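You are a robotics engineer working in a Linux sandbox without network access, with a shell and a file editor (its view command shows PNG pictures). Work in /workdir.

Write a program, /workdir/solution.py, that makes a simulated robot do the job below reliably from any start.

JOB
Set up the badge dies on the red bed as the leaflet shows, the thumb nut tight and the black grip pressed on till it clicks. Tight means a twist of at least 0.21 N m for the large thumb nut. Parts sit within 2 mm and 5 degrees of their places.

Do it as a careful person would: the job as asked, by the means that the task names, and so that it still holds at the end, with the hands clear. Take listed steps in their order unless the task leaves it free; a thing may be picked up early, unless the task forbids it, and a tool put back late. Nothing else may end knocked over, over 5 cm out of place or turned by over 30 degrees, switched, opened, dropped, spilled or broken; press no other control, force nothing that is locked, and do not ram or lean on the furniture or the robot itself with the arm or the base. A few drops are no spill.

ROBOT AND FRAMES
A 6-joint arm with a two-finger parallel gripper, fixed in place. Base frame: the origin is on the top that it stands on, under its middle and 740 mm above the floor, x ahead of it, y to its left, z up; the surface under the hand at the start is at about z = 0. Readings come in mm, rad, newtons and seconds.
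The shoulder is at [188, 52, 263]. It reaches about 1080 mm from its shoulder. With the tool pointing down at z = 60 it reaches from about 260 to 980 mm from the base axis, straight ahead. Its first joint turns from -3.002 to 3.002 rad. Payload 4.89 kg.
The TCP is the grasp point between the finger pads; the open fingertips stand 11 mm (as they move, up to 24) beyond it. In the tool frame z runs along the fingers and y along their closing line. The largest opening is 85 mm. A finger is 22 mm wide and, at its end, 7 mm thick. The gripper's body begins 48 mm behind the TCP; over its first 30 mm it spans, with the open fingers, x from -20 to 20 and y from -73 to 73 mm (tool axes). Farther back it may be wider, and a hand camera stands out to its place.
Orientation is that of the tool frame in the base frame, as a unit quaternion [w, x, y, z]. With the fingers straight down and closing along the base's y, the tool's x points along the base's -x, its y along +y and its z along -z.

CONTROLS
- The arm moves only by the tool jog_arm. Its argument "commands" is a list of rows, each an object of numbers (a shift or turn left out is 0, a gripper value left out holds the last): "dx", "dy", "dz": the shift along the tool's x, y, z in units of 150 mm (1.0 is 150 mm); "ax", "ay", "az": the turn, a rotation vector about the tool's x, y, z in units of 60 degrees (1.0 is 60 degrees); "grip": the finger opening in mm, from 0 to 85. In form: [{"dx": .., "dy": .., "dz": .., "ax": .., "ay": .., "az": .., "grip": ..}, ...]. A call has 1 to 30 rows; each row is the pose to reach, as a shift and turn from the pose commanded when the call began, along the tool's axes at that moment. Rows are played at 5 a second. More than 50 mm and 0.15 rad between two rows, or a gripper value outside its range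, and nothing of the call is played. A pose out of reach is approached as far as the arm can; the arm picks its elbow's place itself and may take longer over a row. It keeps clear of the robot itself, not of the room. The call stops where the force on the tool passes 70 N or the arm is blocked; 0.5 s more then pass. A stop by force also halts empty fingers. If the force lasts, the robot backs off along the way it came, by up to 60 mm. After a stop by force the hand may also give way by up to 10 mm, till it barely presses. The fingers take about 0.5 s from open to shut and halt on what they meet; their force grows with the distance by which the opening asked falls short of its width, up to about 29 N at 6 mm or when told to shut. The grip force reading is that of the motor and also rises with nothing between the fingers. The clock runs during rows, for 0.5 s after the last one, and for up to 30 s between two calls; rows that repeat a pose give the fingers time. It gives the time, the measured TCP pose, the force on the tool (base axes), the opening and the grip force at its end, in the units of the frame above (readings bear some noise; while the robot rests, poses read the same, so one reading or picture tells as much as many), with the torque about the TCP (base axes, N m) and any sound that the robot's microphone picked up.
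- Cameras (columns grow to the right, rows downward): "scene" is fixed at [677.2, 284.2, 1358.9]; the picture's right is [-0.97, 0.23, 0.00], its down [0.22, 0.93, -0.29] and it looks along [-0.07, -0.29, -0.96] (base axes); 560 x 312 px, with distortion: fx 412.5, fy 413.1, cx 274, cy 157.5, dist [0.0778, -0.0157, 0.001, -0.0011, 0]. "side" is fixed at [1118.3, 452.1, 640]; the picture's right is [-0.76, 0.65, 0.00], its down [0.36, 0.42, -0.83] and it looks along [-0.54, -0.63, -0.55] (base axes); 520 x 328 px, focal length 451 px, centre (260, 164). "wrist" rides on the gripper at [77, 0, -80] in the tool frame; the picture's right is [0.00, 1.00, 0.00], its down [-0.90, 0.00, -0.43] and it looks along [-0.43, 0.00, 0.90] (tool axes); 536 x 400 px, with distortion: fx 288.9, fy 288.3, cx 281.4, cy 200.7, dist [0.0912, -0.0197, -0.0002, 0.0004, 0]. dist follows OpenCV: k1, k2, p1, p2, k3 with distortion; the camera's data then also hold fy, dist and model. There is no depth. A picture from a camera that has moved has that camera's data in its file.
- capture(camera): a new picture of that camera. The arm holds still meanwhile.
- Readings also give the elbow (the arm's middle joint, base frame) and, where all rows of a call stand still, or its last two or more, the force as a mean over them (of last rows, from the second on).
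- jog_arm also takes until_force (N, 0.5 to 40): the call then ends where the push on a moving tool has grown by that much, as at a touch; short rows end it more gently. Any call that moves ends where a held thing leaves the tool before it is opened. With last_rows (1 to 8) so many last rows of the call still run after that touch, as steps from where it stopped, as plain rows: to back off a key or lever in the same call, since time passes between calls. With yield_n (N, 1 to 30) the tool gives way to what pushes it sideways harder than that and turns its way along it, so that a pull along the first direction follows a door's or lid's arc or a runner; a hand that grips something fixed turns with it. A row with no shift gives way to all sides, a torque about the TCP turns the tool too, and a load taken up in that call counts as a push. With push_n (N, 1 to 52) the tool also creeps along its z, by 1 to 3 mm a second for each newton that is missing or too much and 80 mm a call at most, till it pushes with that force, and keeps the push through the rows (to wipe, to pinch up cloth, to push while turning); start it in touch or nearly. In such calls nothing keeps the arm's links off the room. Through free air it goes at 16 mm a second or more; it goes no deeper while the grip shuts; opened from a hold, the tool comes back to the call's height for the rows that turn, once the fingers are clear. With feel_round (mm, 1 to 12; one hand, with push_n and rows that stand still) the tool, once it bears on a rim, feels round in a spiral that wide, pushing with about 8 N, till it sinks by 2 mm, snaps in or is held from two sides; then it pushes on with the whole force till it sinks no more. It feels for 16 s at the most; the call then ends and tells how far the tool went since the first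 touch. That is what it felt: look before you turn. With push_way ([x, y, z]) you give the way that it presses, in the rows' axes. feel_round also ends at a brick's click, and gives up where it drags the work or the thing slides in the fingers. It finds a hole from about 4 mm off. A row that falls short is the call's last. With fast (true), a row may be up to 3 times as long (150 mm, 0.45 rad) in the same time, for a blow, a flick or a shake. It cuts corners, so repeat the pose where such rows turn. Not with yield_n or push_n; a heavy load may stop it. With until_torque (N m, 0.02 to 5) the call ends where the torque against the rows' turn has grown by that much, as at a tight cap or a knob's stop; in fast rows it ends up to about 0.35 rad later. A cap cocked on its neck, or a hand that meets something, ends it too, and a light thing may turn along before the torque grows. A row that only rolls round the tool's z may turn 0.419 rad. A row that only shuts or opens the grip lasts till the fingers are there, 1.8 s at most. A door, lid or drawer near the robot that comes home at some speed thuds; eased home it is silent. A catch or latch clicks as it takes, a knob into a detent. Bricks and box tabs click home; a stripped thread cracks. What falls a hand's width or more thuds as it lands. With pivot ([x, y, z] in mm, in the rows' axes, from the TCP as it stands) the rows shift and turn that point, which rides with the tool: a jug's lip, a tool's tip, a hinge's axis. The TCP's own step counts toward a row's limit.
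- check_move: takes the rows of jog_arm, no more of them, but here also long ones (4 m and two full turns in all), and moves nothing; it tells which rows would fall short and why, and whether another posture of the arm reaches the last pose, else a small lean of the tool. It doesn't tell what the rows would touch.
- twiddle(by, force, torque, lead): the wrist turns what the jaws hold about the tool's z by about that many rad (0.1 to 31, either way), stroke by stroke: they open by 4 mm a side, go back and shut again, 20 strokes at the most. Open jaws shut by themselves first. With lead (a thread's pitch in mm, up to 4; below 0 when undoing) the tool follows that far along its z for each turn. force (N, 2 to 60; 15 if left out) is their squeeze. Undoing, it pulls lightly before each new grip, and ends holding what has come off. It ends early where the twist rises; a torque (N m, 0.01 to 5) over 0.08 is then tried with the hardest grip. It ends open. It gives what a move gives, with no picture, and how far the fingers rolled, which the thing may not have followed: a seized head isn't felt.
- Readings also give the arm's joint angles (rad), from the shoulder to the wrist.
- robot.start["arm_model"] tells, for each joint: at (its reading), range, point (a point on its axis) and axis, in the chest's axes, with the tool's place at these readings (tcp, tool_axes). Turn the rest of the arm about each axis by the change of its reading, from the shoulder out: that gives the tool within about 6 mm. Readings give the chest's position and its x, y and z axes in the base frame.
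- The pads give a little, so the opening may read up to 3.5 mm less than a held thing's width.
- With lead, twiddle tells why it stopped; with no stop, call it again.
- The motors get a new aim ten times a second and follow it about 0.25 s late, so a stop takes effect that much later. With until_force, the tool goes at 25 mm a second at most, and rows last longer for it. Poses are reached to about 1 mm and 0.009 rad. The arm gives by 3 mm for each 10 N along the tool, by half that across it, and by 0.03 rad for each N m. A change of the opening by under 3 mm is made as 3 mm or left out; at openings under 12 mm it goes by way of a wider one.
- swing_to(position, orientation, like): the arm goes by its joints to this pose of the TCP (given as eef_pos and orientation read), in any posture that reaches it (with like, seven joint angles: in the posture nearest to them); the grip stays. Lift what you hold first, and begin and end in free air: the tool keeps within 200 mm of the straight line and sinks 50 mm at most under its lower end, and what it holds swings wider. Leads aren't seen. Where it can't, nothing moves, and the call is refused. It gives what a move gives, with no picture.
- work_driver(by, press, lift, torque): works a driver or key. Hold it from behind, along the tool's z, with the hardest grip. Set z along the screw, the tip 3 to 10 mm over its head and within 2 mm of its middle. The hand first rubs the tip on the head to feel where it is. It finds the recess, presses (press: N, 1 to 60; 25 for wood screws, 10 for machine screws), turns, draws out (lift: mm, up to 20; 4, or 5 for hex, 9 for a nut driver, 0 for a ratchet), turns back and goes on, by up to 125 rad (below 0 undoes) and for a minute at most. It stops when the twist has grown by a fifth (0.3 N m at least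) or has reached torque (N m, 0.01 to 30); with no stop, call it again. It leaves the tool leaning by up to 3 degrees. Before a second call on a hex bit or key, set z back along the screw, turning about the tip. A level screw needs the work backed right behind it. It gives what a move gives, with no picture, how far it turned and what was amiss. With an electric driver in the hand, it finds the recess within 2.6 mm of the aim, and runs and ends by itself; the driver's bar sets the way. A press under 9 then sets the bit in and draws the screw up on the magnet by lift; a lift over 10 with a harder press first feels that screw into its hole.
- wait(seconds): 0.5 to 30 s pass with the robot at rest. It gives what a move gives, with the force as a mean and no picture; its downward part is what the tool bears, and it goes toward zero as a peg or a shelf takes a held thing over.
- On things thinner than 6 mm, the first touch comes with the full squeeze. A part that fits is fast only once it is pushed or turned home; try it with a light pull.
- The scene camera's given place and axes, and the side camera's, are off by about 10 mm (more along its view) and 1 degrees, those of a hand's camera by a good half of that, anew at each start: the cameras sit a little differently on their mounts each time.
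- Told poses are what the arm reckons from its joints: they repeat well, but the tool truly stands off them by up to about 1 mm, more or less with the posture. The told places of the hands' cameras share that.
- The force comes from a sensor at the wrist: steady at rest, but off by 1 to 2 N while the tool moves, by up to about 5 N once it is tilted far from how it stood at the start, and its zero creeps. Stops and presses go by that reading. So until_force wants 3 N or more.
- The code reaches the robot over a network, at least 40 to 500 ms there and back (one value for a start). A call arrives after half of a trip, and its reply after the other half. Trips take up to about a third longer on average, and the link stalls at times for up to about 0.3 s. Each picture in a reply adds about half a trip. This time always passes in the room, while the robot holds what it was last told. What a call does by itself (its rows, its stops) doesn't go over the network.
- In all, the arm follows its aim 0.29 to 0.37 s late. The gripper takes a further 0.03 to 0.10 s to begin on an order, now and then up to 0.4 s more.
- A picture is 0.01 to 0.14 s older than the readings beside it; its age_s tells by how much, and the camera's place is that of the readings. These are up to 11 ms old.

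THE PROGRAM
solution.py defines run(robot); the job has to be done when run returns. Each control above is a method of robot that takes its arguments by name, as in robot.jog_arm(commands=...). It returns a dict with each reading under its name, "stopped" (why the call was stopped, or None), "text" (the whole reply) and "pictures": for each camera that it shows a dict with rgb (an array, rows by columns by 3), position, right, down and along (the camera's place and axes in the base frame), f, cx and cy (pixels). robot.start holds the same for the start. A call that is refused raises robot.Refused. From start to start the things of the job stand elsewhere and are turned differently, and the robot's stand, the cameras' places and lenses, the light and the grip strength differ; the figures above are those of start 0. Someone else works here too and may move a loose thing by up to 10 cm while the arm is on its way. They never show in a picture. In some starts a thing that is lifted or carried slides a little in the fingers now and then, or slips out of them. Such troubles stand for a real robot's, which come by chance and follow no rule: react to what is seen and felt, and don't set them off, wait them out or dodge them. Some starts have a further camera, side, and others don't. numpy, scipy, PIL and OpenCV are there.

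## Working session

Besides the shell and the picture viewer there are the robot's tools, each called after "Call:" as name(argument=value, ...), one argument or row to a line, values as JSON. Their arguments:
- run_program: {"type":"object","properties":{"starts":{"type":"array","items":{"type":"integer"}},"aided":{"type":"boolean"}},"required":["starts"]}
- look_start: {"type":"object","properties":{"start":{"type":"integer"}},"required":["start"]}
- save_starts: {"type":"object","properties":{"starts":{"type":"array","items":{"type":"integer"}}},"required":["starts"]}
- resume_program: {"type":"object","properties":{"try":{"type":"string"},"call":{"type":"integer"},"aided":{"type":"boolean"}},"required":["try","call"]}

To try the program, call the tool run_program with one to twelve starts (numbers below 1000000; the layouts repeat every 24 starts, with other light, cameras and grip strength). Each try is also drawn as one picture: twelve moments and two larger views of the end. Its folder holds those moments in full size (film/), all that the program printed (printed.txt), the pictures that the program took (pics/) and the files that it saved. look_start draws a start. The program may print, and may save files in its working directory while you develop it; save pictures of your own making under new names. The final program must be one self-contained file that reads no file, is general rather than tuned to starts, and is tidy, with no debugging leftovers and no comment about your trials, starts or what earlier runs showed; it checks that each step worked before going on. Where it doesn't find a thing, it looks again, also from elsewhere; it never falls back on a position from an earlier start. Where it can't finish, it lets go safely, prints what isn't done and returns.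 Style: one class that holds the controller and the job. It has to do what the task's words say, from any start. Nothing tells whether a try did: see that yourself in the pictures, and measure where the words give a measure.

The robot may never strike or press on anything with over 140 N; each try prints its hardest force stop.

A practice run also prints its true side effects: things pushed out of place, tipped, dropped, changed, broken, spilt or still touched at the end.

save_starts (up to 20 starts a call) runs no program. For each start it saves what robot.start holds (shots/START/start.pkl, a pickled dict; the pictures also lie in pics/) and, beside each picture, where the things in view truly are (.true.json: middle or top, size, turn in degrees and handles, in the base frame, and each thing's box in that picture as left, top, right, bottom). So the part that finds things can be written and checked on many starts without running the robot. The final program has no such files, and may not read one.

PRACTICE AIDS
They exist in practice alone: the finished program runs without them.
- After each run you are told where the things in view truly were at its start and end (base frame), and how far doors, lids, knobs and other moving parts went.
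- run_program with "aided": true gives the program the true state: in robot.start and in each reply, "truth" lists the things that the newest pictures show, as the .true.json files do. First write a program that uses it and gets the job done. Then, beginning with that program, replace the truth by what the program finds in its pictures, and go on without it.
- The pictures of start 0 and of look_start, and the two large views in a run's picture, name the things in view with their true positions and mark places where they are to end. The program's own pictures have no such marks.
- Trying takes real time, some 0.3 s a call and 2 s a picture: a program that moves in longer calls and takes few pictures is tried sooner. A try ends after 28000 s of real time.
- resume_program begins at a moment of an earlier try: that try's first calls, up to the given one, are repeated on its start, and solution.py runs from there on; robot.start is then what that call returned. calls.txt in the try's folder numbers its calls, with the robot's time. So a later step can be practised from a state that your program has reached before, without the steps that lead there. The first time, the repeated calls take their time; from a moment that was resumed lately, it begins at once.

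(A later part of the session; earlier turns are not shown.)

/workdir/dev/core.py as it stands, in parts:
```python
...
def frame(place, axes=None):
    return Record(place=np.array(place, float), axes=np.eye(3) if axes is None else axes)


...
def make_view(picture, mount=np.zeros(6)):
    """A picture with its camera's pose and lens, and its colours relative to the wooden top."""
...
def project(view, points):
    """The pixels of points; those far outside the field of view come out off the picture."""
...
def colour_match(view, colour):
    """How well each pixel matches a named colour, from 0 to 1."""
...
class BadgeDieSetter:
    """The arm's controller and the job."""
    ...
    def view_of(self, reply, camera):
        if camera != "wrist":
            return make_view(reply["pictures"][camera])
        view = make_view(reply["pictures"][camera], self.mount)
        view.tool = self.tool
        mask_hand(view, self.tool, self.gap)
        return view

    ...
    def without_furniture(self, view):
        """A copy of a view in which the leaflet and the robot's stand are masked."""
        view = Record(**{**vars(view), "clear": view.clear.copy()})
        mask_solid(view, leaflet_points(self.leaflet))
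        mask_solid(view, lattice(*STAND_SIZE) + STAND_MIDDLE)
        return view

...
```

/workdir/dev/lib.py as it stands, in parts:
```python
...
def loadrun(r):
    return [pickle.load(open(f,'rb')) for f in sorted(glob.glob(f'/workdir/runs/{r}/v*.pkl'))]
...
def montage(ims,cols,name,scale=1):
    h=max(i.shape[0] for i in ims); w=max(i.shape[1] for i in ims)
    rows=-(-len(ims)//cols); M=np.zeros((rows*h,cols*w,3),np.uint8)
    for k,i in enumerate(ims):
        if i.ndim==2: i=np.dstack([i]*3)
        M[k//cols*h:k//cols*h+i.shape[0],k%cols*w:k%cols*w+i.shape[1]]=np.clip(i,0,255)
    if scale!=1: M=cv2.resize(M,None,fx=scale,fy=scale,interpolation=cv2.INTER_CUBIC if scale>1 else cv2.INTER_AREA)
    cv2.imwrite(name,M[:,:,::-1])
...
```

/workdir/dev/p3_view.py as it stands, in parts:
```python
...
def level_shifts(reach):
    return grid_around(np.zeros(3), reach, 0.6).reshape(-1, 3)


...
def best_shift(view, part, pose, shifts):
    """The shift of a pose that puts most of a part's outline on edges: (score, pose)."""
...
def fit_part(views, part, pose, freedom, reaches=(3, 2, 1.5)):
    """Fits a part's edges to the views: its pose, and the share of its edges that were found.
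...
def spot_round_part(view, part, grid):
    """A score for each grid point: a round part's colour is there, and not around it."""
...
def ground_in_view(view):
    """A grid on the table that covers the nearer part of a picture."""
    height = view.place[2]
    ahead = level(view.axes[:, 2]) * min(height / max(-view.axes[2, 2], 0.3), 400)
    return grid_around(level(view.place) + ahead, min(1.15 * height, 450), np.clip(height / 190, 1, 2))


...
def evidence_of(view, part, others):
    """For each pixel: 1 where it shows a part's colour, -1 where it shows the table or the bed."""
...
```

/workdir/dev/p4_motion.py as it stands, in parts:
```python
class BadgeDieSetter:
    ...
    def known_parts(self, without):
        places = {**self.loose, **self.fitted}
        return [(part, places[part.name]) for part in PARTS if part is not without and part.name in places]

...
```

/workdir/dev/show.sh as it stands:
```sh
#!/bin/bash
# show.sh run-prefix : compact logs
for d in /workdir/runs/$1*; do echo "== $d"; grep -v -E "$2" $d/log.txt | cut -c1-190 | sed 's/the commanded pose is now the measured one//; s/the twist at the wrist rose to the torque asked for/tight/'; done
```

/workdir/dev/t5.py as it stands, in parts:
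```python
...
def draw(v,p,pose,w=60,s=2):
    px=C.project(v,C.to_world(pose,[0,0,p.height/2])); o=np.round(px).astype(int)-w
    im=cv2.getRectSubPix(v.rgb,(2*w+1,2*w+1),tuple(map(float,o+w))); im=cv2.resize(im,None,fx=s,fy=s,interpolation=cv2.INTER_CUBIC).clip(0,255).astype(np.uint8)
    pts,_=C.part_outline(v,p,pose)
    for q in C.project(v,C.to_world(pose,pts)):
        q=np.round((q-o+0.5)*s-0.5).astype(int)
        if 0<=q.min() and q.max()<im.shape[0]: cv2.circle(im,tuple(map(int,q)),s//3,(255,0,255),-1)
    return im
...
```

Call:
run_program(
  starts=[8,11,13,14,15,16,17,18,19,20,21,22],
  aided=true,
)

```text
start 8: the program ran to its end; ended at 11 s after 5 calls; force stops 0; side effects: none; picture: runs/018_start8/film.png
truly, at the start (base frame, mm): die plate middle [439.0, -81.0, 12.0], turned -160.0 degrees; nylon collar middle [642.0, -246.0, 6.0], turned 64.0 degrees; flat die middle [296.0, -195.0, 13.0], turned 136.0 degrees; blue die ring middle [779.0, -20.0, 8.0], turned 89.0 degrees; cupped die middle [688.0, -178.0, 13.0], turned 124.0 degrees; green die ring middle [380.0, -275.0, 8.0], turned -114.0 degrees; large thumb nut middle [560.0, -253.0, 8.0], turned -6.0 degrees; plate grip middle [476.0, -291.0, 13.0], turned 115.0 degrees; bead tube middle [-11.0, -485.0, 37.0], turned 170.0 degrees; paint bottle middle [-23.0, -607.0, 47.0], turned -147.0 degrees; leaflet middle [600.0, -484.0, 133.0], turned -173.0 degrees
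truly, at the end (base frame, mm): die plate middle [439.0, -81.0, 12.0], turned -160.0 degrees; nylon collar middle [642.0, -246.0, 6.0], turned 64.0 degrees; flat die middle [296.0, -195.0, 13.0], turned 136.0 degrees; blue die ring middle [779.0, -20.0, 8.0], turned 89.0 degrees; cupped die middle [688.0, -178.0, 13.0], turned 124.0 degrees; green die ring middle [380.0, -275.0, 8.0], turned -114.0 degrees; large thumb nut middle [560.0, -253.0, 8.0], turned -6.0 degrees; plate grip middle [476.0, -291.0, 13.0], turned 115.0 degrees; leaflet middle [600.0, -484.0, 133.0], turned -173.0 degrees
Stopped: there is no clear way for the arm. Not done: plate, nylon collar, thumb nut, flat die, cupped die, blue ring, green ring, black grip.

start 11: the program ran to its end; ended at 573 s after 203 calls; force stops 0; side effects: none; picture: runs/018_start11/film.png
truly, at the start (base frame, mm): die plate middle [360.0, -115.0, 12.0], turned 38.0 degrees; nylon collar middle [581.0, -107.0, 6.0], turned 130.0 degrees; flat die middle [252.0, -267.0, 13.0], turned 21.0 degrees; blue die ring middle [738.0, -318.0, 8.0], turned -96.0 degrees; cupped die middle [762.0, -156.0, 13.0], turned -169.0 degrees; green die ring middle [640.0, -350.0, 8.0], turned -143.0 degrees; large thumb nut middle [930.0, -255.0, 8.0], turned 145.0 degrees; plate grip middle [302.0, -331.0, 13.0], turned 32.0 degrees
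truly, at the end (base frame, mm): die plate middle [553.0, -209.0, 28.0], turned 179.0 degrees; nylon collar middle [567.0, -208.0, 34.0], turned 130.0 degrees; flat die middle [631.0, -210.0, 41.0], turned 7.0 degrees; blue die ring middle [632.0, -210.0, 42.0], turned -96.0 degrees; cupped die middle [504.0, -208.0, 41.0], turned -170.0 degrees; green die ring middle [503.0, -209.0, 42.0], turned -143.0 degrees; large thumb nut middle [567.0, -209.0, 47.0], turned 112.0 degrees; plate grip middle [459.0, -208.0, 41.0], turned 33.0 degrees; leaflet middle [539.0, -514.0, 133.0], turned 178.0 degrees

start 13: the program ran to its end; ended at 1376 s after 614 calls; force stops 0; side effects: none; picture: runs/018_start13/film.png
truly, at the start (base frame, mm): die plate middle [498.0, -247.0, 12.0], turned -20.0 degrees; nylon collar middle [622.0, -37.0, 6.0], turned -19.0 degrees; flat die middle [303.0, -182.0, 13.0], turned -126.0 degrees; blue die ring middle [700.0, -242.0, 8.0], turned 2.0 degrees; cupped die middle [844.0, -104.0, 13.0], turned -173.0 degrees; green die ring middle [413.0, 11.0, 8.0], turned 26.0 degrees; large thumb nut middle [767.0, -9.0, 8.0], turned 172.0 degrees; plate grip middle [269.0, -26.0, 13.0], turned 56.0 degrees
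truly, at the end (base frame, mm): die plate middle [580.0, -131.0, 28.0], turned -173.0 degrees; nylon collar middle [595.0, -130.0, 34.0], turned -19.0 degrees; flat die middle [657.0, -121.0, 41.0], turned -127.0 degrees; blue die ring middle [657.0, -121.0, 42.0], turned 2.0 degrees; cupped die middle [530.0, -137.0, 41.0], turned -173.0 degrees; green die ring middle [530.0, -137.0, 42.0], turned 24.0 degrees; large thumb nut middle [595.0, -129.0, 47.0], turned 133.0 degrees; plate grip middle [470.0, -33.0, 13.0], turned 43.0 degrees
Stopped: the black grip was not found. Not done: black grip.

start 14: the program ran to its end; ended at 546 s after 242 calls; force stops 0; side effects: none; picture: runs/018_start14/film.png
truly, at the start (base frame, mm): die plate middle [544.0, -115.0, 12.0], turned 160.0 degrees; nylon collar middle [909.0, -373.0, 6.0], turned 176.0 degrees; flat die middle [192.0, -410.0, 13.0], turned -112.0 degrees; blue die ring middle [745.0, -327.0, 8.0], turned 149.0 degrees; cupped die middle [839.0, -358.0, 13.0], turned -26.0 degrees; green die ring middle [302.0, -337.0, 8.0], turned -16.0 degrees; large thumb nut middle [678.0, -232.0, 8.0], turned 15.0 degrees; plate grip middle [232.0, -228.0, 13.0], turned -50.0 degrees; leaflet middle [539.0, -572.0, 133.0], turned 164.0 degrees
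truly, at the end (base frame, mm): die plate middle [513.0, -273.0, 28.0], turned 175.0 degrees; nylon collar middle [527.0, -275.0, 34.0], turned 176.0 degrees; flat die middle [590.0, -280.0, 41.0], turned -89.0 degrees; blue die ring middle [590.0, -280.0, 42.0], turned 149.0 degrees; cupped die middle [463.0, -268.0, 41.0], turned -26.0 degrees; green die ring middle [463.0, -269.0, 42.0], turned -20.0 degrees; large thumb nut middle [527.0, -275.0, 47.0], turned -27.0 degrees; plate grip middle [419.0, -265.0, 41.0], turned -35.0 degrees; leaflet middle [539.0, -572.0, 133.0], turned 164.0 degrees

start 15: the program ran to its end; ended at 497 s after 215 calls; force stops 0; side effects: none; picture: runs/018_start15/film.png
truly, at the start (base frame, mm): die plate middle [528.0, -318.0, 12.0], turned 3.0 degrees; nylon collar middle [760.0, -215.0, 6.0], turned 133.0 degrees; flat die middle [366.0, -232.0, 13.0], turned 152.0 degrees; blue die ring middle [755.0, 52.0, 8.0], turned 117.0 degrees; cupped die middle [872.0, -165.0, 13.0], turned -70.0 degrees; green die ring middle [513.0, -15.0, 8.0], turned -154.0 degrees; large thumb nut middle [837.0, -294.0, 8.0], turned 0.0 degrees; plate grip middle [563.0, -77.0, 13.0], turned 79.0 degrees
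truly, at the end (base frame, mm): die plate middle [565.0, -189.0, 28.0], turned -175.0 degrees; nylon collar middle [579.0, -187.0, 34.0], turned 135.0 degrees; flat die middle [642.0, -183.0, 41.0], turned 152.0 degrees; blue die ring middle [643.0, -183.0, 42.0], turned 116.0 degrees; cupped die middle [515.0, -194.0, 41.0], turned -70.0 degrees; green die ring middle [515.0, -194.0, 42.0], turned -154.0 degrees; large thumb nut middle [579.0, -188.0, 47.0], turned -45.0 degrees; plate grip middle [471.0, -197.0, 41.0], turned 79.0 degrees; leaflet middle [538.0, -502.0, 133.0], turned -169.0 degrees

start 16: the program ran to its end; ended at 482 s after 198 calls; force stops 0; side effects: none; picture: runs/018_start16/film.png
truly, at the start (base frame, mm): die plate middle [540.0, -295.0, 12.0], turned -21.0 degrees; nylon collar middle [687.0, -265.0, 6.0], turned 27.0 degrees; flat die middle [216.0, -405.0, 13.0], turned 42.0 degrees; blue die ring middle [772.0, -235.0, 8.0], turned 113.0 degrees; cupped die middle [763.0, -75.0, 13.0], turned -42.0 degrees; green die ring middle [492.0, -52.0, 8.0], turned 176.0 degrees; large thumb nut middle [819.0, -144.0, 8.0], turned 39.0 degrees; plate grip middle [341.0, -209.0, 13.0], turned 167.0 degrees; leaflet middle [584.0, -496.0, 133.0], turned -171.0 degrees
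truly, at the end (base frame, mm): die plate middle [539.0, -185.0, 28.0], turned -175.0 degrees; nylon collar middle [554.0, -184.0, 33.0], turned 27.0 degrees; flat die middle [617.0, -178.0, 41.0], turned 42.0 degrees; blue die ring middle [617.0, -178.0, 42.0], turned 112.0 degrees; cupped die middle [489.0, -189.0, 41.0], turned -41.0 degrees; green die ring middle [490.0, -189.0, 42.0], turned 176.0 degrees; large thumb nut middle [554.0, -184.0, 46.0], turned -2.0 degrees; plate grip middle [446.0, -192.0, 41.0], turned 168.0 degrees; leaflet middle [584.0, -496.0, 133.0], turned -171.0 degrees

start 17: the program ran to its end; ended at 505 s after 193 calls; force stops 0; side effects: none; picture: runs/018_start17/film.png
truly, at the start (base frame, mm): die plate middle [585.0, -341.0, 12.0], turned -146.0 degrees; nylon collar middle [770.0, -467.0, 6.0], turned 166.0 degrees; flat die middle [231.0, -269.0, 13.0], turned 23.0 degrees; blue die ring middle [864.0, -224.0, 8.0], turned -83.0 degrees; cupped die middle [901.0, -347.0, 13.0], turned 117.0 degrees; green die ring middle [263.0, -363.0, 8.0], turned 105.0 degrees; large thumb nut middle [683.0, -117.0, 8.0], turned -103.0 degrees; plate grip middle [325.0, -229.0, 13.0], turned 156.0 degrees; leaflet middle [504.0, -544.0, 133.0], turned 179.0 degrees; bead tube middle [-43.0, -479.0, 37.0], turned 163.0 degrees
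truly, at the end (base frame, mm): die plate middle [510.0, -244.0, 28.0], turned 179.0 degrees; nylon collar middle [524.0, -243.0, 33.0], turned -179.0 degrees; flat die middle [588.0, -245.0, 41.0], turned 8.0 degrees; blue die ring middle [588.0, -244.0, 42.0], turned -82.0 degrees; cupped die middle [460.0, -243.0, 41.0], turned 117.0 degrees; green die ring middle [460.0, -244.0, 42.0], turned 105.0 degrees; large thumb nut middle [524.0, -243.0, 46.0], turned -143.0 degrees; plate grip middle [416.0, -243.0, 41.0], turned 155.0 degrees; leaflet middle [504.0, -544.0, 133.0], turned 179.0 degrees

start 18: the program ran to its end; ended at 503 s after 204 calls; force stops 0; side effects: none; picture: runs/018_start18/film.png
truly, at the start (base frame, mm): die plate middle [405.0, -337.0, 12.0], turned 180.0 degrees; nylon collar middle [940.0, -239.0, 6.0], turned -8.0 degrees; flat die middle [440.0, -55.0, 13.0], turned 166.0 degrees; blue die ring middle [717.0, -273.0, 8.0], turned 124.0 degrees; cupped die middle [593.0, -26.0, 13.0], turned -16.0 degrees; green die ring middle [581.0, -275.0, 8.0], turned -138.0 degrees; large thumb nut middle [832.0, -282.0, 8.0], turned -142.0 degrees; plate grip middle [254.0, -199.0, 13.0], turned 169.0 degrees; leaflet middle [583.0, -482.0, 133.0], turned -172.0 degrees
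truly, at the end (base frame, mm): die plate middle [577.0, -166.0, 28.0], turned -174.0 degrees; nylon collar middle [590.0, -164.0, 34.0], turned -8.0 degrees; flat die middle [654.0, -157.0, 41.0], turned 166.0 degrees; blue die ring middle [654.0, -158.0, 42.0], turned 124.0 degrees; cupped die middle [527.0, -171.0, 41.0], turned -16.0 degrees; green die ring middle [527.0, -171.0, 42.0], turned -138.0 degrees; large thumb nut middle [591.0, -164.0, 47.0], turned -175.0 degrees; plate grip middle [483.0, -176.0, 41.0], turned -176.0 degrees; leaflet middle [583.0, -482.0, 133.0], turned -172.0 degrees

start 19: the program ran to its end; ended at 504 s after 205 calls; force stops 0; side effects: none; picture: runs/018_start19/film.png
truly, at the start (base frame, mm): die plate middle [649.0, -365.0, 12.0], turned 173.0 degrees; nylon collar middle [821.0, -309.0, 6.0], turned -107.0 degrees; flat die middle [259.0, -398.0, 13.0], turned 4.0 degrees; blue die ring middle [933.0, -390.0, 8.0], turned 5.0 degrees; cupped die middle [834.0, -143.0, 13.0], turned 117.0 degrees; green die ring middle [302.0, -330.0, 8.0], turned -15.0 degrees; large thumb nut middle [692.0, -293.0, 8.0], turned 39.0 degrees; plate grip middle [443.0, -334.0, 13.0], turned 11.0 degrees; leaflet middle [551.0, -506.0, 133.0], turned 176.0 degrees; bead tube middle [-36.0, -453.0, 37.0], turned 160.0 degrees
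truly, at the end (base frame, mm): die plate middle [527.0, -245.0, 28.0], turned 177.0 degrees; nylon collar middle [542.0, -246.0, 34.0], turned -108.0 degrees; flat die middle [605.0, -250.0, 41.0], turned 4.0 degrees; blue die ring middle [604.0, -250.0, 42.0], turned 20.0 degrees; cupped die middle [477.0, -243.0, 41.0], turned 117.0 degrees; green die ring middle [477.0, -243.0, 42.0], turned -16.0 degrees; large thumb nut middle [542.0, -246.0, 47.0], turned -1.0 degrees; plate grip middle [434.0, -240.0, 41.0], turned 10.0 degrees; leaflet middle [551.0, -506.0, 133.0], turned 176.0 degrees

start 20: the program ran to its end; ended at 560 s after 227 calls; force stops 0; side effects: none; picture: runs/018_start20/film.png
truly, at the start (base frame, mm): die plate middle [597.0, -50.0, 12.0], turned 43.0 degrees; nylon collar middle [535.0, -336.0, 6.0], turned -173.0 degrees; flat die middle [599.0, -333.0, 13.0], turned 110.0 degrees; blue die ring middle [971.0, -262.0, 8.0], turned -152.0 degrees; cupped die middle [878.0, -347.0, 13.0], turned 35.0 degrees; green die ring middle [445.0, -100.0, 8.0], turned 92.0 degrees; large thumb nut middle [806.0, -165.0, 8.0], turned -160.0 degrees; plate grip middle [294.0, -291.0, 13.0], turned -82.0 degrees
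truly, at the end (base frame, mm): die plate middle [560.0, -223.0, 28.0], turned -177.0 degrees; nylon collar middle [574.0, -223.0, 34.0], turned -173.0 degrees; flat die middle [637.0, -219.0, 41.0], turned 107.0 degrees; blue die ring middle [638.0, -219.0, 42.0], turned -124.0 degrees; cupped die middle [510.0, -225.0, 41.0], turned 39.0 degrees; green die ring middle [510.0, -226.0, 42.0], turned 92.0 degrees; large thumb nut middle [574.0, -223.0, 47.0], turned 159.0 degrees; plate grip middle [466.0, -227.0, 41.0], turned -82.0 degrees; leaflet middle [530.0, -517.0, 133.0], turned 173.0 degrees

start 21: the program ran to its end; ended at 543 s after 194 calls; force stops 0; side effects: none; picture: runs/018_start21/film.png
truly, at the start (base frame, mm): die plate middle [572.0, -76.0, 12.0], turned 11.0 degrees; nylon collar middle [974.0, -151.0, 6.0], turned -167.0 degrees; flat die middle [363.0, -282.0, 13.0], turned 168.0 degrees; blue die ring middle [589.0, -287.0, 8.0], turned -124.0 degrees; cupped die middle [750.0, -262.0, 13.0], turned 13.0 degrees; green die ring middle [272.0, -265.0, 8.0], turned -158.0 degrees; large thumb nut middle [771.0, -64.0, 8.0], turned 23.0 degrees; plate grip middle [446.0, -305.0, 13.0], turned -28.0 degrees; leaflet middle [563.0, -499.0, 133.0], turned -172.0 degrees
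truly, at the end (base frame, mm): die plate middle [520.0, -178.0, 28.0], turned -176.0 degrees; nylon collar middle [535.0, -177.0, 33.0], turned -167.0 degrees; flat die middle [598.0, -173.0, 41.0], turned 167.0 degrees; blue die ring middle [597.0, -173.0, 42.0], turned -124.0 degrees; cupped die middle [470.0, -182.0, 41.0], turned 13.0 degrees; green die ring middle [470.0, -182.0, 42.0], turned -173.0 degrees; large thumb nut middle [534.0, -178.0, 46.0], turned -21.0 degrees; plate grip middle [426.0, -185.0, 41.0], turned -28.0 degrees; leaflet middle [563.0, -499.0, 133.0], turned -172.0 degrees

start 22: the program ran to its end; ended at 509 s after 213 calls; force stops 0; side effects: none; picture: runs/018_start22/film.png
truly, at the start (base frame, mm): die plate middle [601.0, -43.0, 12.0], turned 8.0 degrees; nylon collar middle [796.0, -282.0, 6.0], turned -57.0 degrees; flat die middle [301.0, -275.0, 13.0], turned 140.0 degrees; blue die ring middle [611.0, -145.0, 8.0], turned -114.0 degrees; cupped die middle [561.0, -346.0, 13.0], turned 128.0 degrees; green die ring middle [376.0, -365.0, 8.0], turned -60.0 degrees; large thumb nut middle [799.0, -210.0, 8.0], turned 155.0 degrees; plate grip middle [380.0, -77.0, 13.0], turned 106.0 degrees; leaflet middle [630.0, -549.0, 133.0], turned -177.0 degrees
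truly, at the end (base frame, mm): die plate middle [540.0, -243.0, 28.0], turned 180.0 degrees; nylon collar middle [554.0, -244.0, 34.0], turned -57.0 degrees; flat die middle [618.0, -243.0, 41.0], turned 139.0 degrees; blue die ring middle [618.0, -243.0, 42.0], turned -114.0 degrees; cupped die middle [490.0, -243.0, 41.0], turned 128.0 degrees; green die ring middle [490.0, -243.0, 42.0], turned -60.0 degrees; large thumb nut middle [554.0, -243.0, 47.0], turned 119.0 degrees; plate grip middle [446.0, -242.0, 41.0], turned 105.0 degrees; leaflet middle [630.0, -549.0, 133.0], turned -177.0 degrees
```

```bash
cd /workdir/dev && ./show.sh 018 '^   (stock|grasp 0|gripped|twiddle None|hover share (1|0.[6-9])|inspect|touch (-|)[01]\.|hold [0-9.]+ (-|)0\.|INTERRUPTED stopped in row [0-9]+: the held|touch [67]\.|.*heard: snap)|^[a-z ]+$'
```

```text
== /workdir/runs/018_start11
   hold 21.6 -1.2 0.54 0.87 T[567, -208, 62] y130 t0 off[ 0.1 -0.6  0.4]
   grasp 7.5 tilt 0.15 opening 44.4
   set down 0.0 [ 795. -238.    0.] 0.15 -0.0
   twiddle tight -0.4
   touch 10.4 [-0.2, 0.1, 0.5] [-0.9  0.  10.4]
   push 10 {'feel_round': 4} [ 458.3 -207.5   59.4] [0.4, -0.7, 1.0] stopped in row 7: it sank and bears again, or is held from two sides;  None
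DONE
calls 203 pictures 62 cpu 15 time 572.7
== /workdir/runs/018_start13
   hold 22.0 -1.2 0.59 0.75 T[595, -130, 62] y-19 t0 off[-0.7  0.7 -0.3]
   twiddle tight -1.2
   grasp 7.5 tilt -0.15 opening 49.6
   set down 0.0 [ 372. -251.    0.] -0.15 -0.3
   fallen spot 0.69 [265. -27.  10.] T[269, -26, 13] y56 t0
   fallen fit 0.26 [271.5 -26.5  16. ] 33 T[269, -26, 13] y56 t0
   fallen spot 0.53 [262. -27.  10.] T[269, -26, 13] y56 t0
   fallen fit 0.32 [268.  -26.5  14.5] 13 T[269, -26, 13] y56 t0
   fallen spot 0.0 [ 462. -143.   22.] T[269, -26, 13] y56 t0
   fallen spot 0.0 [ 640. -360.   10.] T[269, -26, 13] y56 t0
   fallen spot 0.26 [261. -58.  46.] T[269, -26, 13] y56 t0
   fallen fit -0.05 [268. -26.  16.] 33 T[269, -26, 13] y56 t0
   fallen spot 0.0 [358. -87.  58.] T[269, -26, 13] y56 t0
   fallen spot 0.0 [ 955. -394.   58.] T[269, -26, 13] y56 t0
   fallen spot 0.02 [  81. -524.   46.] T[269, -26, 13] y56 t0
   fallen spot 0.06 [ 456. -151.   10.] T[269, -26, 13] y56 t0
   fallen spot 0.01 [ 703. -116.   22.] T[269, -26, 13] y56 t0
   fallen spot 0.51 [288.  -9.  46.] T[269, -26, 13] y56 t0
   fallen fit 0.38 [269.3 -25.4  15. ] 17 T[269, -26, 13] y56 t0
   grasp 10.5 tilt -0.45 opening 36.8
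   hover share 0.59 0.5 [269.2 -26.1  -5. ] T[269, -26, 13] y56 t0
   fallen spot 0.66 [265. -26.  10.] T[269, -26, 13] y56 t0
   fallen fit 0.25 [268.7 -25.4  14. ] 13 T[269, -26, 13] y56 t0
   fallen spot 0.53 [262. -26.  10.] T[269, -26, 13] y56 t0
   fallen fit 0.29 [268.7 -25.4  15. ] 22 T[269, -26, 13] y56 t0
   fallen spot 0.0 [ 462. -143.   22.] T[269, -26, 13] y56 t0
   fallen spot 0.0 [ 640. -360.   10.] T[269, -26, 13] y56 t0
   fallen spot 0.24 [261. -58.  46.] T[269, -26, 13] y56 t0
   fallen fit -0.05 [268.5 -25.   15.5] 28 T[269, -26, 13] y56 t0
   fallen spot 0.0 [358. -90.  58.] T[269, -26, 13] y56 t0
   fallen spot 0.0 [ 955. -400.   58.] T[269, -26, 13] y56 t0
   fallen spot 0.02 [  75. -533.   34.] T[269, -26, 13] y56 t0
   fallen spot 0.07 [ 453. -148.   10.] T[269, -26, 13] y56 t0
   fallen spot 0.01 [ 703. -116.   22.] T[269, -26, 13] y56 t0
   fallen spot 0.52 [288.  -9.  46.] T[269, -26, 13] y56 t0
   fallen fit 0.38 [269.3 -25.9  14.5] 17 T[269, -26, 13] y56 t0
   fallen spot 0.68 [264. -27.  10.] T[269, -26, 13] y56 t0
   fallen fit 0.25 [270.4 -25.7  15.5] 28 T[269, -26, 13] y56 t0
   fallen spot 0.55 [264. -24.  10.] T[269, -26, 13] y56 t0
   fallen fit 0.29 [269.4 -24.7  15.5] 27 T[269, -26, 13] y56 t0
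   fallen spot 0.0 [ 462. -161.   34.] T[269, -26, 13] y56 t0
   fallen spot 0.0 [ 640. -360.   10.] T[269, -26, 13] y56 t0
   fallen spot 0.25 [261. -58.  46.] T[269, -26, 13] y56 t0
   fallen fit -0.05 [268.  -25.   15.5] 33 T[269, -26, 13] y56 t0
   fallen spot 0.0 [358. -90.  58.] T[269, -26, 13] y56 t0
   fallen spot 0.0 [ 955. -406.   58.] T[269, -26, 13] y56 t0
   fallen spot 0.03 [  84. -524.   46.] T[269, -26, 13] y56 t0
   fallen spot 0.06 [ 453. -148.   10.] T[269, -26, 13] y56 t0
   fallen spot 0.01 [ 706. -116.   22.] T[269, -26, 13] y56 t0
   fallen spot 0.49 [294.  -3.  58.] T[269, -26, 13] y56 t0
   fallen fit 0.4 [268.8 -26.4  14. ] 12 T[269, -26, 13] y56 t0
   fallen spot 0.66 [264. -27.  10.] T[269, -26, 13] y56 t0
   fallen fit 0.27 [271.2 -26.1  15.5] 30 T[269, -26, 13] y56 t0
   fallen spot 0.55 [264. -24.  10.] T[269, -26, 13] y56 t0
   fallen fit 0.31 [270.7 -25.1  15.5] 28 T[269, -26, 13] y56 t0
   fallen spot 0.01 [ 468. -146.   46.] T[269, -26, 13] y56 t0
   fallen spot 0.0 [ 640. -360.   10.] T[269, -26, 13] y56 t0
   fallen spot 0.27 [261. -58.  46.] T[269, -26, 13] y56 t0
   fallen fit -0.04 [268.  -26.   15.5] 28 T[269, -26, 13] y56 t0
   fallen spot 0.0 [ 358. -324.   58.] T[269, -26, 13] y56 t0
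   fallen spot 0.0 [ 955. -397.   58.] T[269, -26, 13] y56 t0
   fallen spot 0.02 [  78. -530.   34.] T[269, -26, 13] y56 t0
   fallen spot 0.08 [ 453. -148.   10.] T[269, -26, 13] y56 t0
   fallen spot 0.01 [ 703. -116.   22.] T[269, -26, 13] y56 t0
   fallen spot 0.45 [294.  -3.  58.] T[269, -26, 13] y56 t0
   fallen fit 0.4 [269.8 -25.9  15. ] 19 T[269, -26, 13] y56 t0
   rescue 0.6 0.5 36.0 [275. -21.  28.]
   rescue grip 21.6
   set down 0.0 [462. -41.   0.] 0.17 4.4
   fallen spot 0.56 [471. -35.  10.] T[470, -33, 13] y43 t0
   fallen fit 0.08 [470.4 -33.   13. ] 5 T[470, -33, 13] y43 t0
   fallen spot 0.53 [471. -32.  10.] T[470, -33, 13] y43 t0
   fallen fit 0.12 [470.4 -33.   13. ] 4 T[470, -33, 13] y43 t0
   fallen spot 0.06 [486. -59.  58.] T[470, -33, 13] y43 t0
   fallen spot 0.0 [ 640. -360.   10.] T[470, -33, 13] y43 t0
   fallen spot 0.18 [447. -64.  46.] T[470, -33, 13] y43 t0
   fallen spot 0.0 [358. -87.  58.] T[470, -33, 13] y43 t0
   fallen spot 0.0 [ 955. -397.   58.] T[470, -33, 13] y43 t0
   fallen spot 0.02 [  78. -545.   22.] T[470, -33, 13] y43 t0
   fallen spot 0.08 [ 456. -151.   10.] T[470, -33, 13] y43 t0
   fallen spot 0.02 [ 703. -113.   22.] T[470, -33, 13] y43 t0
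   fallen spot 0.09 [474.  -0.  58.] T[470, -33, 13] y43 t0
FAILED the black grip was not found
calls 614 pictures 231 cpu 51 time 1375.7
== /workdir/runs/018_start14
   grasp 7.5 tilt 0.15 opening 36.7
   set down 0.0 [ 664. -378.    0.] 0.15 0.1
   twiddle tight -0.8
   [104] jog_arm [] stopped in row 6: the held thing left the tool [225.8, -404.7, 67.1] 0.0
   fallen spot 0.92 [ 190. -405.   10.] T[190, -408, 13] y-90 t0
   fallen fit 0.76 [ 190.8 -406.7   14. ] 0 T[190, -408, 13] y-90 t0
   hold 46.3 4.0 0.74 0.67 T[463, -269, 69] y-20 t0 off[-0.4  0.8 -3.9]
   grasp 7.5 tilt 0.15 opening 36.8
   set down 0.1 [ 319. -303.    0.] 0.15 -0.3
DONE
calls 242 pictures 76 cpu 19 time 546.3
== /workdir/runs/018_start15
   hold 21.6 -1.2 0.5 0.91 T[578, -187, 62] y133 t0 off[0.9 0.1 0.6]
   set down 0.0 [641. -69.   0.] 0.0 -0.1
   hold 21.6 -1.0 0.51 0.96 T[579, -187, 62] y134 t0 off[-0.1 -0.6 -0.2]
   set down 0.0 [641. -69.   0.] -0.0 -0.2
   hold 21.6 -1.6 0.53 0.89 T[579, -187, 63] y134 t0 off[-0.6 -0.8  0.6]
   twiddle tight 0.0
DONE
calls 215 pictures 68 cpu 16 time 497.0
== /workdir/runs/018_start16
   hold 21.6 -1.1 0.63 0.78 T[554, -184, 63] y27 t0 off[-0.4  0.2  0.4]
   twiddle tight -2.3
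   hold 34.3 3.3 0.82 0.73 T[490, -189, 65] y-41 t0 off[-0.8  0.9 -4.1]
   push 20 {} [ 444.9 -192.4   58.9] [-3.5, 3.6, 18.0] None None
DONE
calls 198 pictures 63 cpu 15 time 481.8
== /workdir/runs/018_start17
   grasp 1.2 tilt 0 opening 36.7
   twiddle tight -0.5
   grasp 7.5 tilt 0.15 opening 49.6
   set down 0.0 [ 781. -318.    0.] 0.15 -0.1
   push 20 {} [ 415.1 -242.8   59.1] [-5.4, 4.9, 20.6] None None
DONE
calls 193 pictures 62 cpu 15 time 504.6
== /workdir/runs/018_start18
   grasp 7.5 tilt 0.15 opening 36.7
   set down 0.0 [ 803. -210.    0.] 0.15 0.2
   twiddle tight -1.5
   grasp 7.7 tilt -0.15 opening 36.8
   set down 0.1 [ 383. -240.    0.] -0.15 0.1
DONE
calls 204 pictures 65 cpu 17 time 502.9
== /workdir/runs/018_start19
   grasp 2.0 tilt 0 opening 61.1
   twiddle tight -1.2
   grasp 9.0 tilt 0.3 opening 62.5
   set down 0.1 [ 740. -306.    0.] 0.3 0.0
   push 20 {} [ 434.1 -240.1   59.6] [-3.3, 4.5, 19.4] None None
DONE
calls 205 pictures 62 cpu 15 time 504.3
== /workdir/runs/018_start20
   twiddle tight -1.5
   hold 34.9 -1.4 0.77 0.91 T[510, -225, 68] y39 t0 off[-0.4 -0.4 -0.3]
   grasp 9.0 tilt 0.3 opening 62.5
   set down 0.2 [ 787. -239.    0.] 0.3 -0.3
   [154] jog_arm [] stopped in row 5: the held thing left the tool [777.3, -251.2, 61.5] 0.0
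   fallen spot 0.45 [ 786. -239.   22.] T[788, -238, 8] y-123 t0
   fallen fit 0.64 [ 787.3 -239.2    9.5] 0 T[788, -238, 8] y-123 t0
   push 20 {} [ 464.9 -227.7   58.8] [-4.1, 4.2, 20.1] None None
DONE
calls 227 pictures 70 cpu 17 time 559.5
== /workdir/runs/018_start21
   grasp 7.5 tilt 0.15 opening 36.7
   set down 0.0 [ 777. -164.    0.] 0.15 0.1
   hold 21.6 -1.5 0.71 0.91 T[534, -177, 62] y-167 t0 off[-0.5 -1.3 -0. ]
   twiddle tight -0.9
   hold 34.3 -1.0 0.73 0.86 T[470, -181, 69] y13 t0 off[-0.5 -0.9  0.2]
DONE
calls 194 pictures 62 cpu 15 time 542.8
== /workdir/runs/018_start22
   [67] jog_arm [] stopped in row 5: the held thing left the tool [782.0, -202.2, 63.9] 0.0
   fallen spot 0.94 [ 800. -220.   10.] T[800, -220, 8] y157 t0
   fallen fit 0.71 [ 799.  -219.7    8.5] 6 T[800, -220, 8] y157 t0
   twiddle tight 0.5
   push 20 {} [ 446.2 -242.6   59.9] [-3.5, 3.6, 19.7] None None
   push 32 {} [ 445.6 -242.1   59. ] [-5.7, 6.2, 31.4] None None
DONE
calls 213 pictures 71 cpu 16 time 509.2
== /workdir/runs/018_start8
   ROUTE -103 96 [ 493. -202.  325.] [ 261. -283.  347.]
FAILED there is no clear way for the arm
calls 5 pictures 1 cpu 1 time 10.5
```

```bash
cd /workdir/dev && grep -n -A22 '^black grip' ../runs/018_start13/log.txt | cut -c1-170 | head -30; cat > t9.py <<'EOF'
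from lib import *
import core as C
np.set_printoptions(precision=2,suppress=True,linewidth=170)
import glob,os
ims=[]
for r in sorted(os.path.basename(p) for p in glob.glob('/workdir/runs/01[78]_*')):
    D=loadrun(r)
    if len(D)<20: continue
    mount=D[-1]['mount']; got=0
    for d in D:
        if d['tag']=='black grip' and 'hover_over' in d['chain'] and 'look_from_above' in d['chain'] or (r=='018_start13' and d['tag']=='black grip' and got<2 and 'find_fallen' in d['chain'] and 'sweep' not in d['chain']):
            v=C.make_view(d['reply']['pictures']['wrist'],mount); t={t['name']:t for t in d['reply'].get('truth') or []}.get('plate grip')
            if not t: continue
            px=C.project(v,np.array(t['centre'],float)); 
            im=cv2.getRectSubPix(v.rgb,(70,70),tuple(map(float,px))); m=cv2.getRectSubPix(C.colour_match(v,'black'),(70,70),tuple(map(float,px)))
            tt=np.dstack([cv2.getRectSubPix(np.float32(v.tones[...,k]),(17,17),tuple(map(float,px))) for k in range(3)]).reshape(-1,3)
            print(r,np.percentile(tt,[15,50,85],axis=0).T.ravel(), np.median(im[27:43,27:43].reshape(-1,3),0))
            ims+=[im,m*255]; got+=1
            if got>=(2 if r=='018_start13' else 1): break
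montage(ims,10,'a.png',2)
EOF
python3 t9.py
```

```text
66:black grip
67-   stock []
68-   stock [('black grip', 0.76)]
69-   stock []
70-   stock [('black grip', 0.74)]
71-   stock []
72-   stock [('black grip', 0.72)]
73-   stock []
74-   stock [('black grip', 0.7)]
75-   stock []
76-   stock [('black grip', 0.75)]
77-   stock []
78-   stock [('black grip', 0.73)]
79-   fallen spot 0.69 [265. -27.  10.] T[269, -26, 13] y56 t0
80-   fallen fit 0.26 [271.5 -26.5  16. ] 33 T[269, -26, 13] y56 t0
81-   fallen spot 0.53 [262. -27.  10.] T[269, -26, 13] y56 t0
82-   fallen fit 0.32 [268.  -26.5  14.5] 13 T[269, -26, 13] y56 t0
83-   fallen spot 0.0 [ 462. -143.   22.] T[269, -26, 13] y56 t0
84-   fallen spot 0.0 [ 640. -360.   10.] T[269, -26, 13] y56 t0
85-   fallen spot 0.26 [261. -58.  46.] T[269, -26, 13] y56 t0
86-   fallen fit -0.05 [268. -26.  16.] 33 T[269, -26, 13] y56 t0
87-   fallen spot 0.0 [358. -87.  58.] T[269, -26, 13] y56 t0
88-   fallen spot 0.0 [ 955. -394.   58.] T[269, -26, 13] y56 t0
017_start10 [-0.22 -0.2  -0.17  0.3   0.33  0.38 -1.23 -1.12 -0.44] [26.84 26.33 24.74]
017_start12 [-0.21 -0.19 -0.16  0.28  0.32  0.34 -1.36 -1.18 -0.44] [38.03 36.81 35.37]
017_start4 [-0.18 -0.15 -0.13  0.23  0.27  0.31 -1.45 -1.39 -1.32] [27.36 22.73 16.95]
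017_start6 [-0.24 -0.23 -0.19  0.36  0.39  0.41 -1.32 -1.02 -0.34] [35.68 37.14 35.18]
017_start7 [-0.18 -0.17 -0.15  0.25  0.28  0.3  -1.39 -1.11 -0.5 ] [45.94 44.45 41.68]
017_start9 [-0.23 -0.21 -0.18  0.28  0.32  0.35 -1.46 -1.26 -0.69] [30.39 29.09 26.23]
018_start11 [-0.23 -0.19 -0.15  0.25  0.31  0.35 -1.44 -1.34 -0.79] [21.64 19.01 16.51]
018_start13 [-0.24 -0.21 -0.18  0.29  0.33  0.37 -1.5  -1.46 -1.03] [18.44 17.   13.18]
018_start13 [-0.23 -0.2  -0.17  0.3   0.33  0.39 -1.54 -1.5  -0.98] [16.55 15.   11.59]
018_start14 [-0.25 -0.23 -0.2   0.39  0.42  0.44 -1.21 -0.97 -0.19] [33.24 29.   25.24]
018_start15 [-0.19 -0.18 -0.16  0.28  0.31  0.33 -1.34 -1.   -0.43] [56.98 51.21 44.92]
018_start16 [-0.23 -0.2  -0.17  0.31  0.34  0.39 -1.36 -1.19 -0.54] [26.47 24.25 20.83]
018_start17 [-0.22 -0.19 -0.16  0.3   0.34  0.39 -1.31 -1.18 -0.66] [34.29 31.25 29.43]
018_start18 [-0.25 -0.23 -0.2   0.37  0.4   0.43 -1.17 -1.04 -0.35] [34.52 30.19 28.39]
018_start19 [-0.21 -0.18 -0.16  0.29  0.32  0.36 -1.22 -1.08 -0.54] [44.03 40.06 35.95]
018_start20 [-0.24 -0.22 -0.2   0.29  0.33  0.37 -1.3  -1.19 -0.57] [29.59 28.14 22.96]
018_start21 [-0.24 -0.21 -0.19  0.3   0.35  0.39 -1.28 -1.08 -0.43] [28.87 26.17 22.01]
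018_start22 [-0.2  -0.18 -0.15  0.27  0.29  0.35 -1.45 -1.31 -0.71] [30.98 28.37 23.99]
```

View /workdir/dev/a.png

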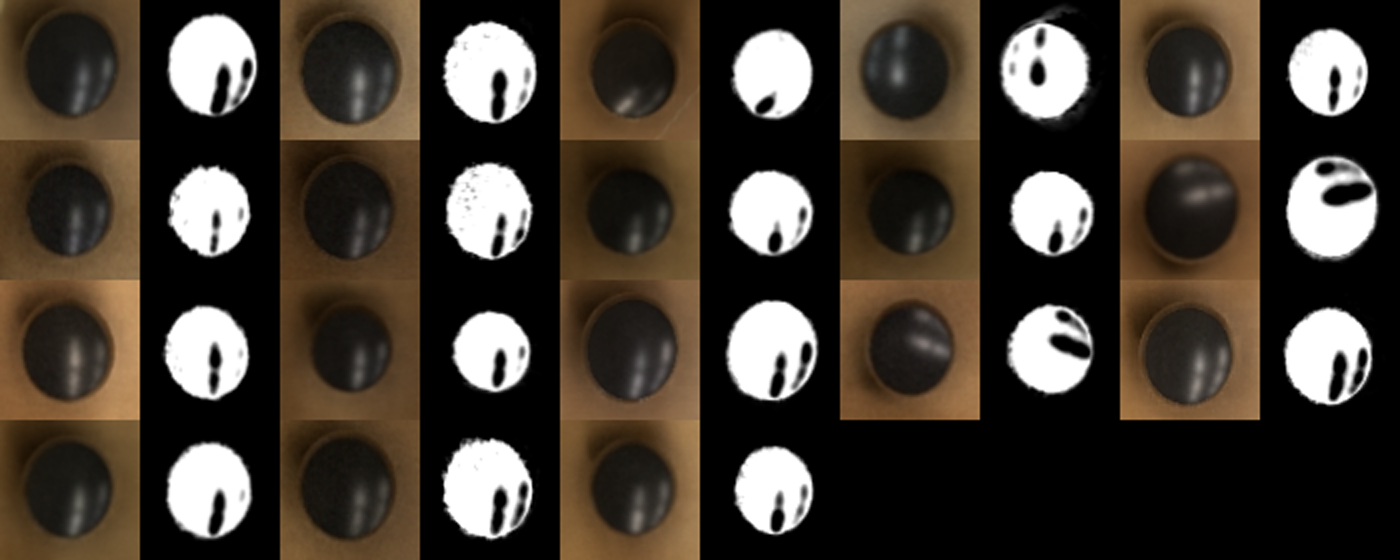

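```bash
cd /workdir/dev && cat > t10.py <<'EOF'
from lib import *
import core as C
np.set_printoptions(precision=2,suppress=True,linewidth=170)
class R: pass
def job_from(d,D=None):
    j=C.BadgeDieSetter.__new__(C.BadgeDieSetter); j.__dict__.update({k:v for k,v in d.items() if k not in('camera','chain','tag','call')}); 
    if j.held: j.held.part=[p for p in C.PARTS if p.name==j.held.part.name][0]
    return j
def view_from(d):
    j=job_from(d); return j,j.view_of(d['reply'],d['camera'])
if __name__=='__main__':
    D=loadrun('018_start13'); G=[d for d in D if d['tag']=='black grip']
    ims=[]
    for d in [G[0],G[1],G[2]]+G[-19:-16]:
        j,v=view_from(d); v=j.without_furniture(v); print(d['call'],d['chain'][:6],d['tool'].place, round(d['pose'].tilt,2))
        ims.append(v.rgb*(0.5+0.5*v.clear[...,None])*1.3)
    montage(ims,3,'a.png',0.85)
EOF
python3 t10.py
```

```text
172 ['look', 'look_at', 'look_from_above', 'hover_over', 'pick_up', 'fit'] [314.  -17.9  68. ] -0.25
175 ['look', 'look_at', 'sweep', '<genexpr>', 'search', 'hover_over'] [390.5  28.3 241.6] 0.25
178 ['look', 'look_at', 'look_from_above', 'hover_over', 'pick_up', 'fit'] [313.6 -20.2  68.1] -0.25
569 ['look', 'look_at', 'sweep', 'find_fallen', 'rescue', 'fit'] [494.6 -44.  220.1] 0
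571 ['look', 'look_at', 'find_fallen', 'rescue', 'fit', 'run'] [465.3 -21.  109.8] 0
573 ['look', 'look_at', 'find_fallen', 'rescue', 'fit', 'run'] [462.5 -48.1 109.6] 0
```

View /workdir/dev/a.png

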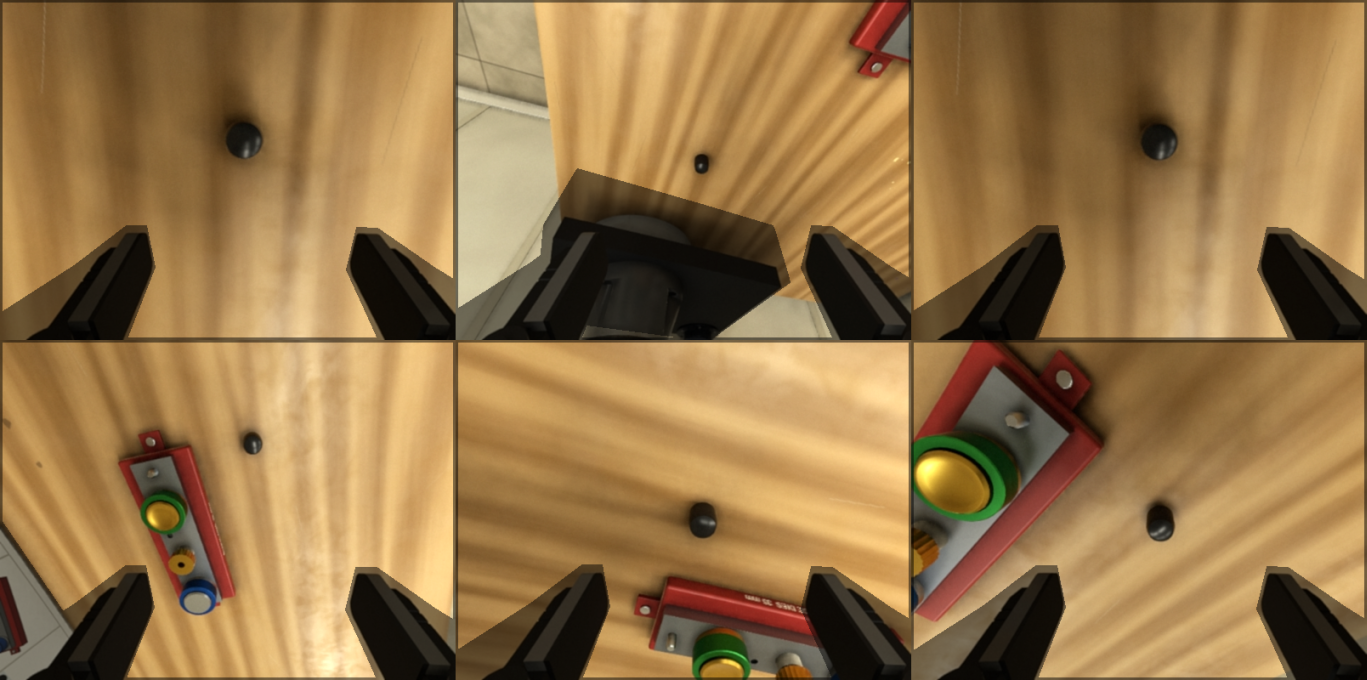

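```bash
cd /workdir/dev && cat > t11.py <<'EOF'
from t10 import *
from t5 import draw
D=loadrun('018_start13'); G=[d for d in D if d['tag']=='black grip']; ims=[]
for d in [G[0]]+G[-18:-14]:
    j,v=view_from(d); v=j.without_furniture(v); t={t['name']:t for t in d['reply'].get('truth') or []}.get('plate grip')
    grid=C.ground_in_view(v); s=C.spot_round_part(v,C.GRIP,grid); i=np.unravel_index(s.argmax(),s.shape)
    _,pose=C.best_shift(v,C.GRIP,C.frame(grid[i]),C.level_shifts(7)); p2,sh=C.fit_part([v],C.GRIP,pose,C.SLIDE)
    print(d['call'],s.max(),grid[i],pose.place,p2.place,sh,t['centre'])
    ims.append(draw(v,C.GRIP,p2,30,4)); 
    px=C.project(v,np.array(t['centre'],float)); ev=C.evidence_of(v,C.GRIP,j.known_parts(C.GRIP))
    ims.append(cv2.resize(cv2.getRectSubPix(ev*127+128,(61,61),tuple(map(float,px))),None,fx=4,fy=4))
    ims.append(cv2.resize(cv2.getRectSubPix(v.ink*1.5+60,(61,61),tuple(map(float,px))),None,fx=4,fy=4))
    print(np.dstack([cv2.getRectSubPix(np.float32(v.tones[...,k]),(5,5),tuple(map(float,px))) for k in range(3)]).mean((0,1)))
montage(ims,6,'a.png')
EOF
python3 t11.py
```

```text
172 0.8286971 [270.17 -25.25   0.  ] [268.37 -26.45   0.  ] [268.26 -27.03   0.  ] 0.3684210526315789 [269.0, -26.0, 13.0]
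[-0.21  0.33 -1.42]
571 0.82736397 [472.43 -37.17   0.  ] [470.63 -34.17   0.  ] [470.83 -34.35   0.  ] 0.8461538461538461 [470.0, -33.0, 13.0]
[-0.24  0.4  -0.79]
573 0.7917179 [ 506.59 -134.97    0.  ] [ 507.19 -130.77    0.  ] [ 506.53 -130.91    0.  ] 0.23076923076923078 [470.0, -33.0, 13.0]
[-0.18  0.29 -1.38]
576 0.81449604 [467.26 -33.46   0.  ] [469.66 -34.06   0.  ] [469.91 -33.87   0.  ] 0.8974358974358975 [470.0, -33.0, 13.0]
[-0.21  0.38 -0.72]
579 0.75834644 [470.32 -32.89   0.  ] [470.32 -33.49   0.  ] [470.39 -33.61   0.  ] 0.6842105263157895 [470.0, -33.0, 13.0]
[-0.2   0.34 -0.88]
```

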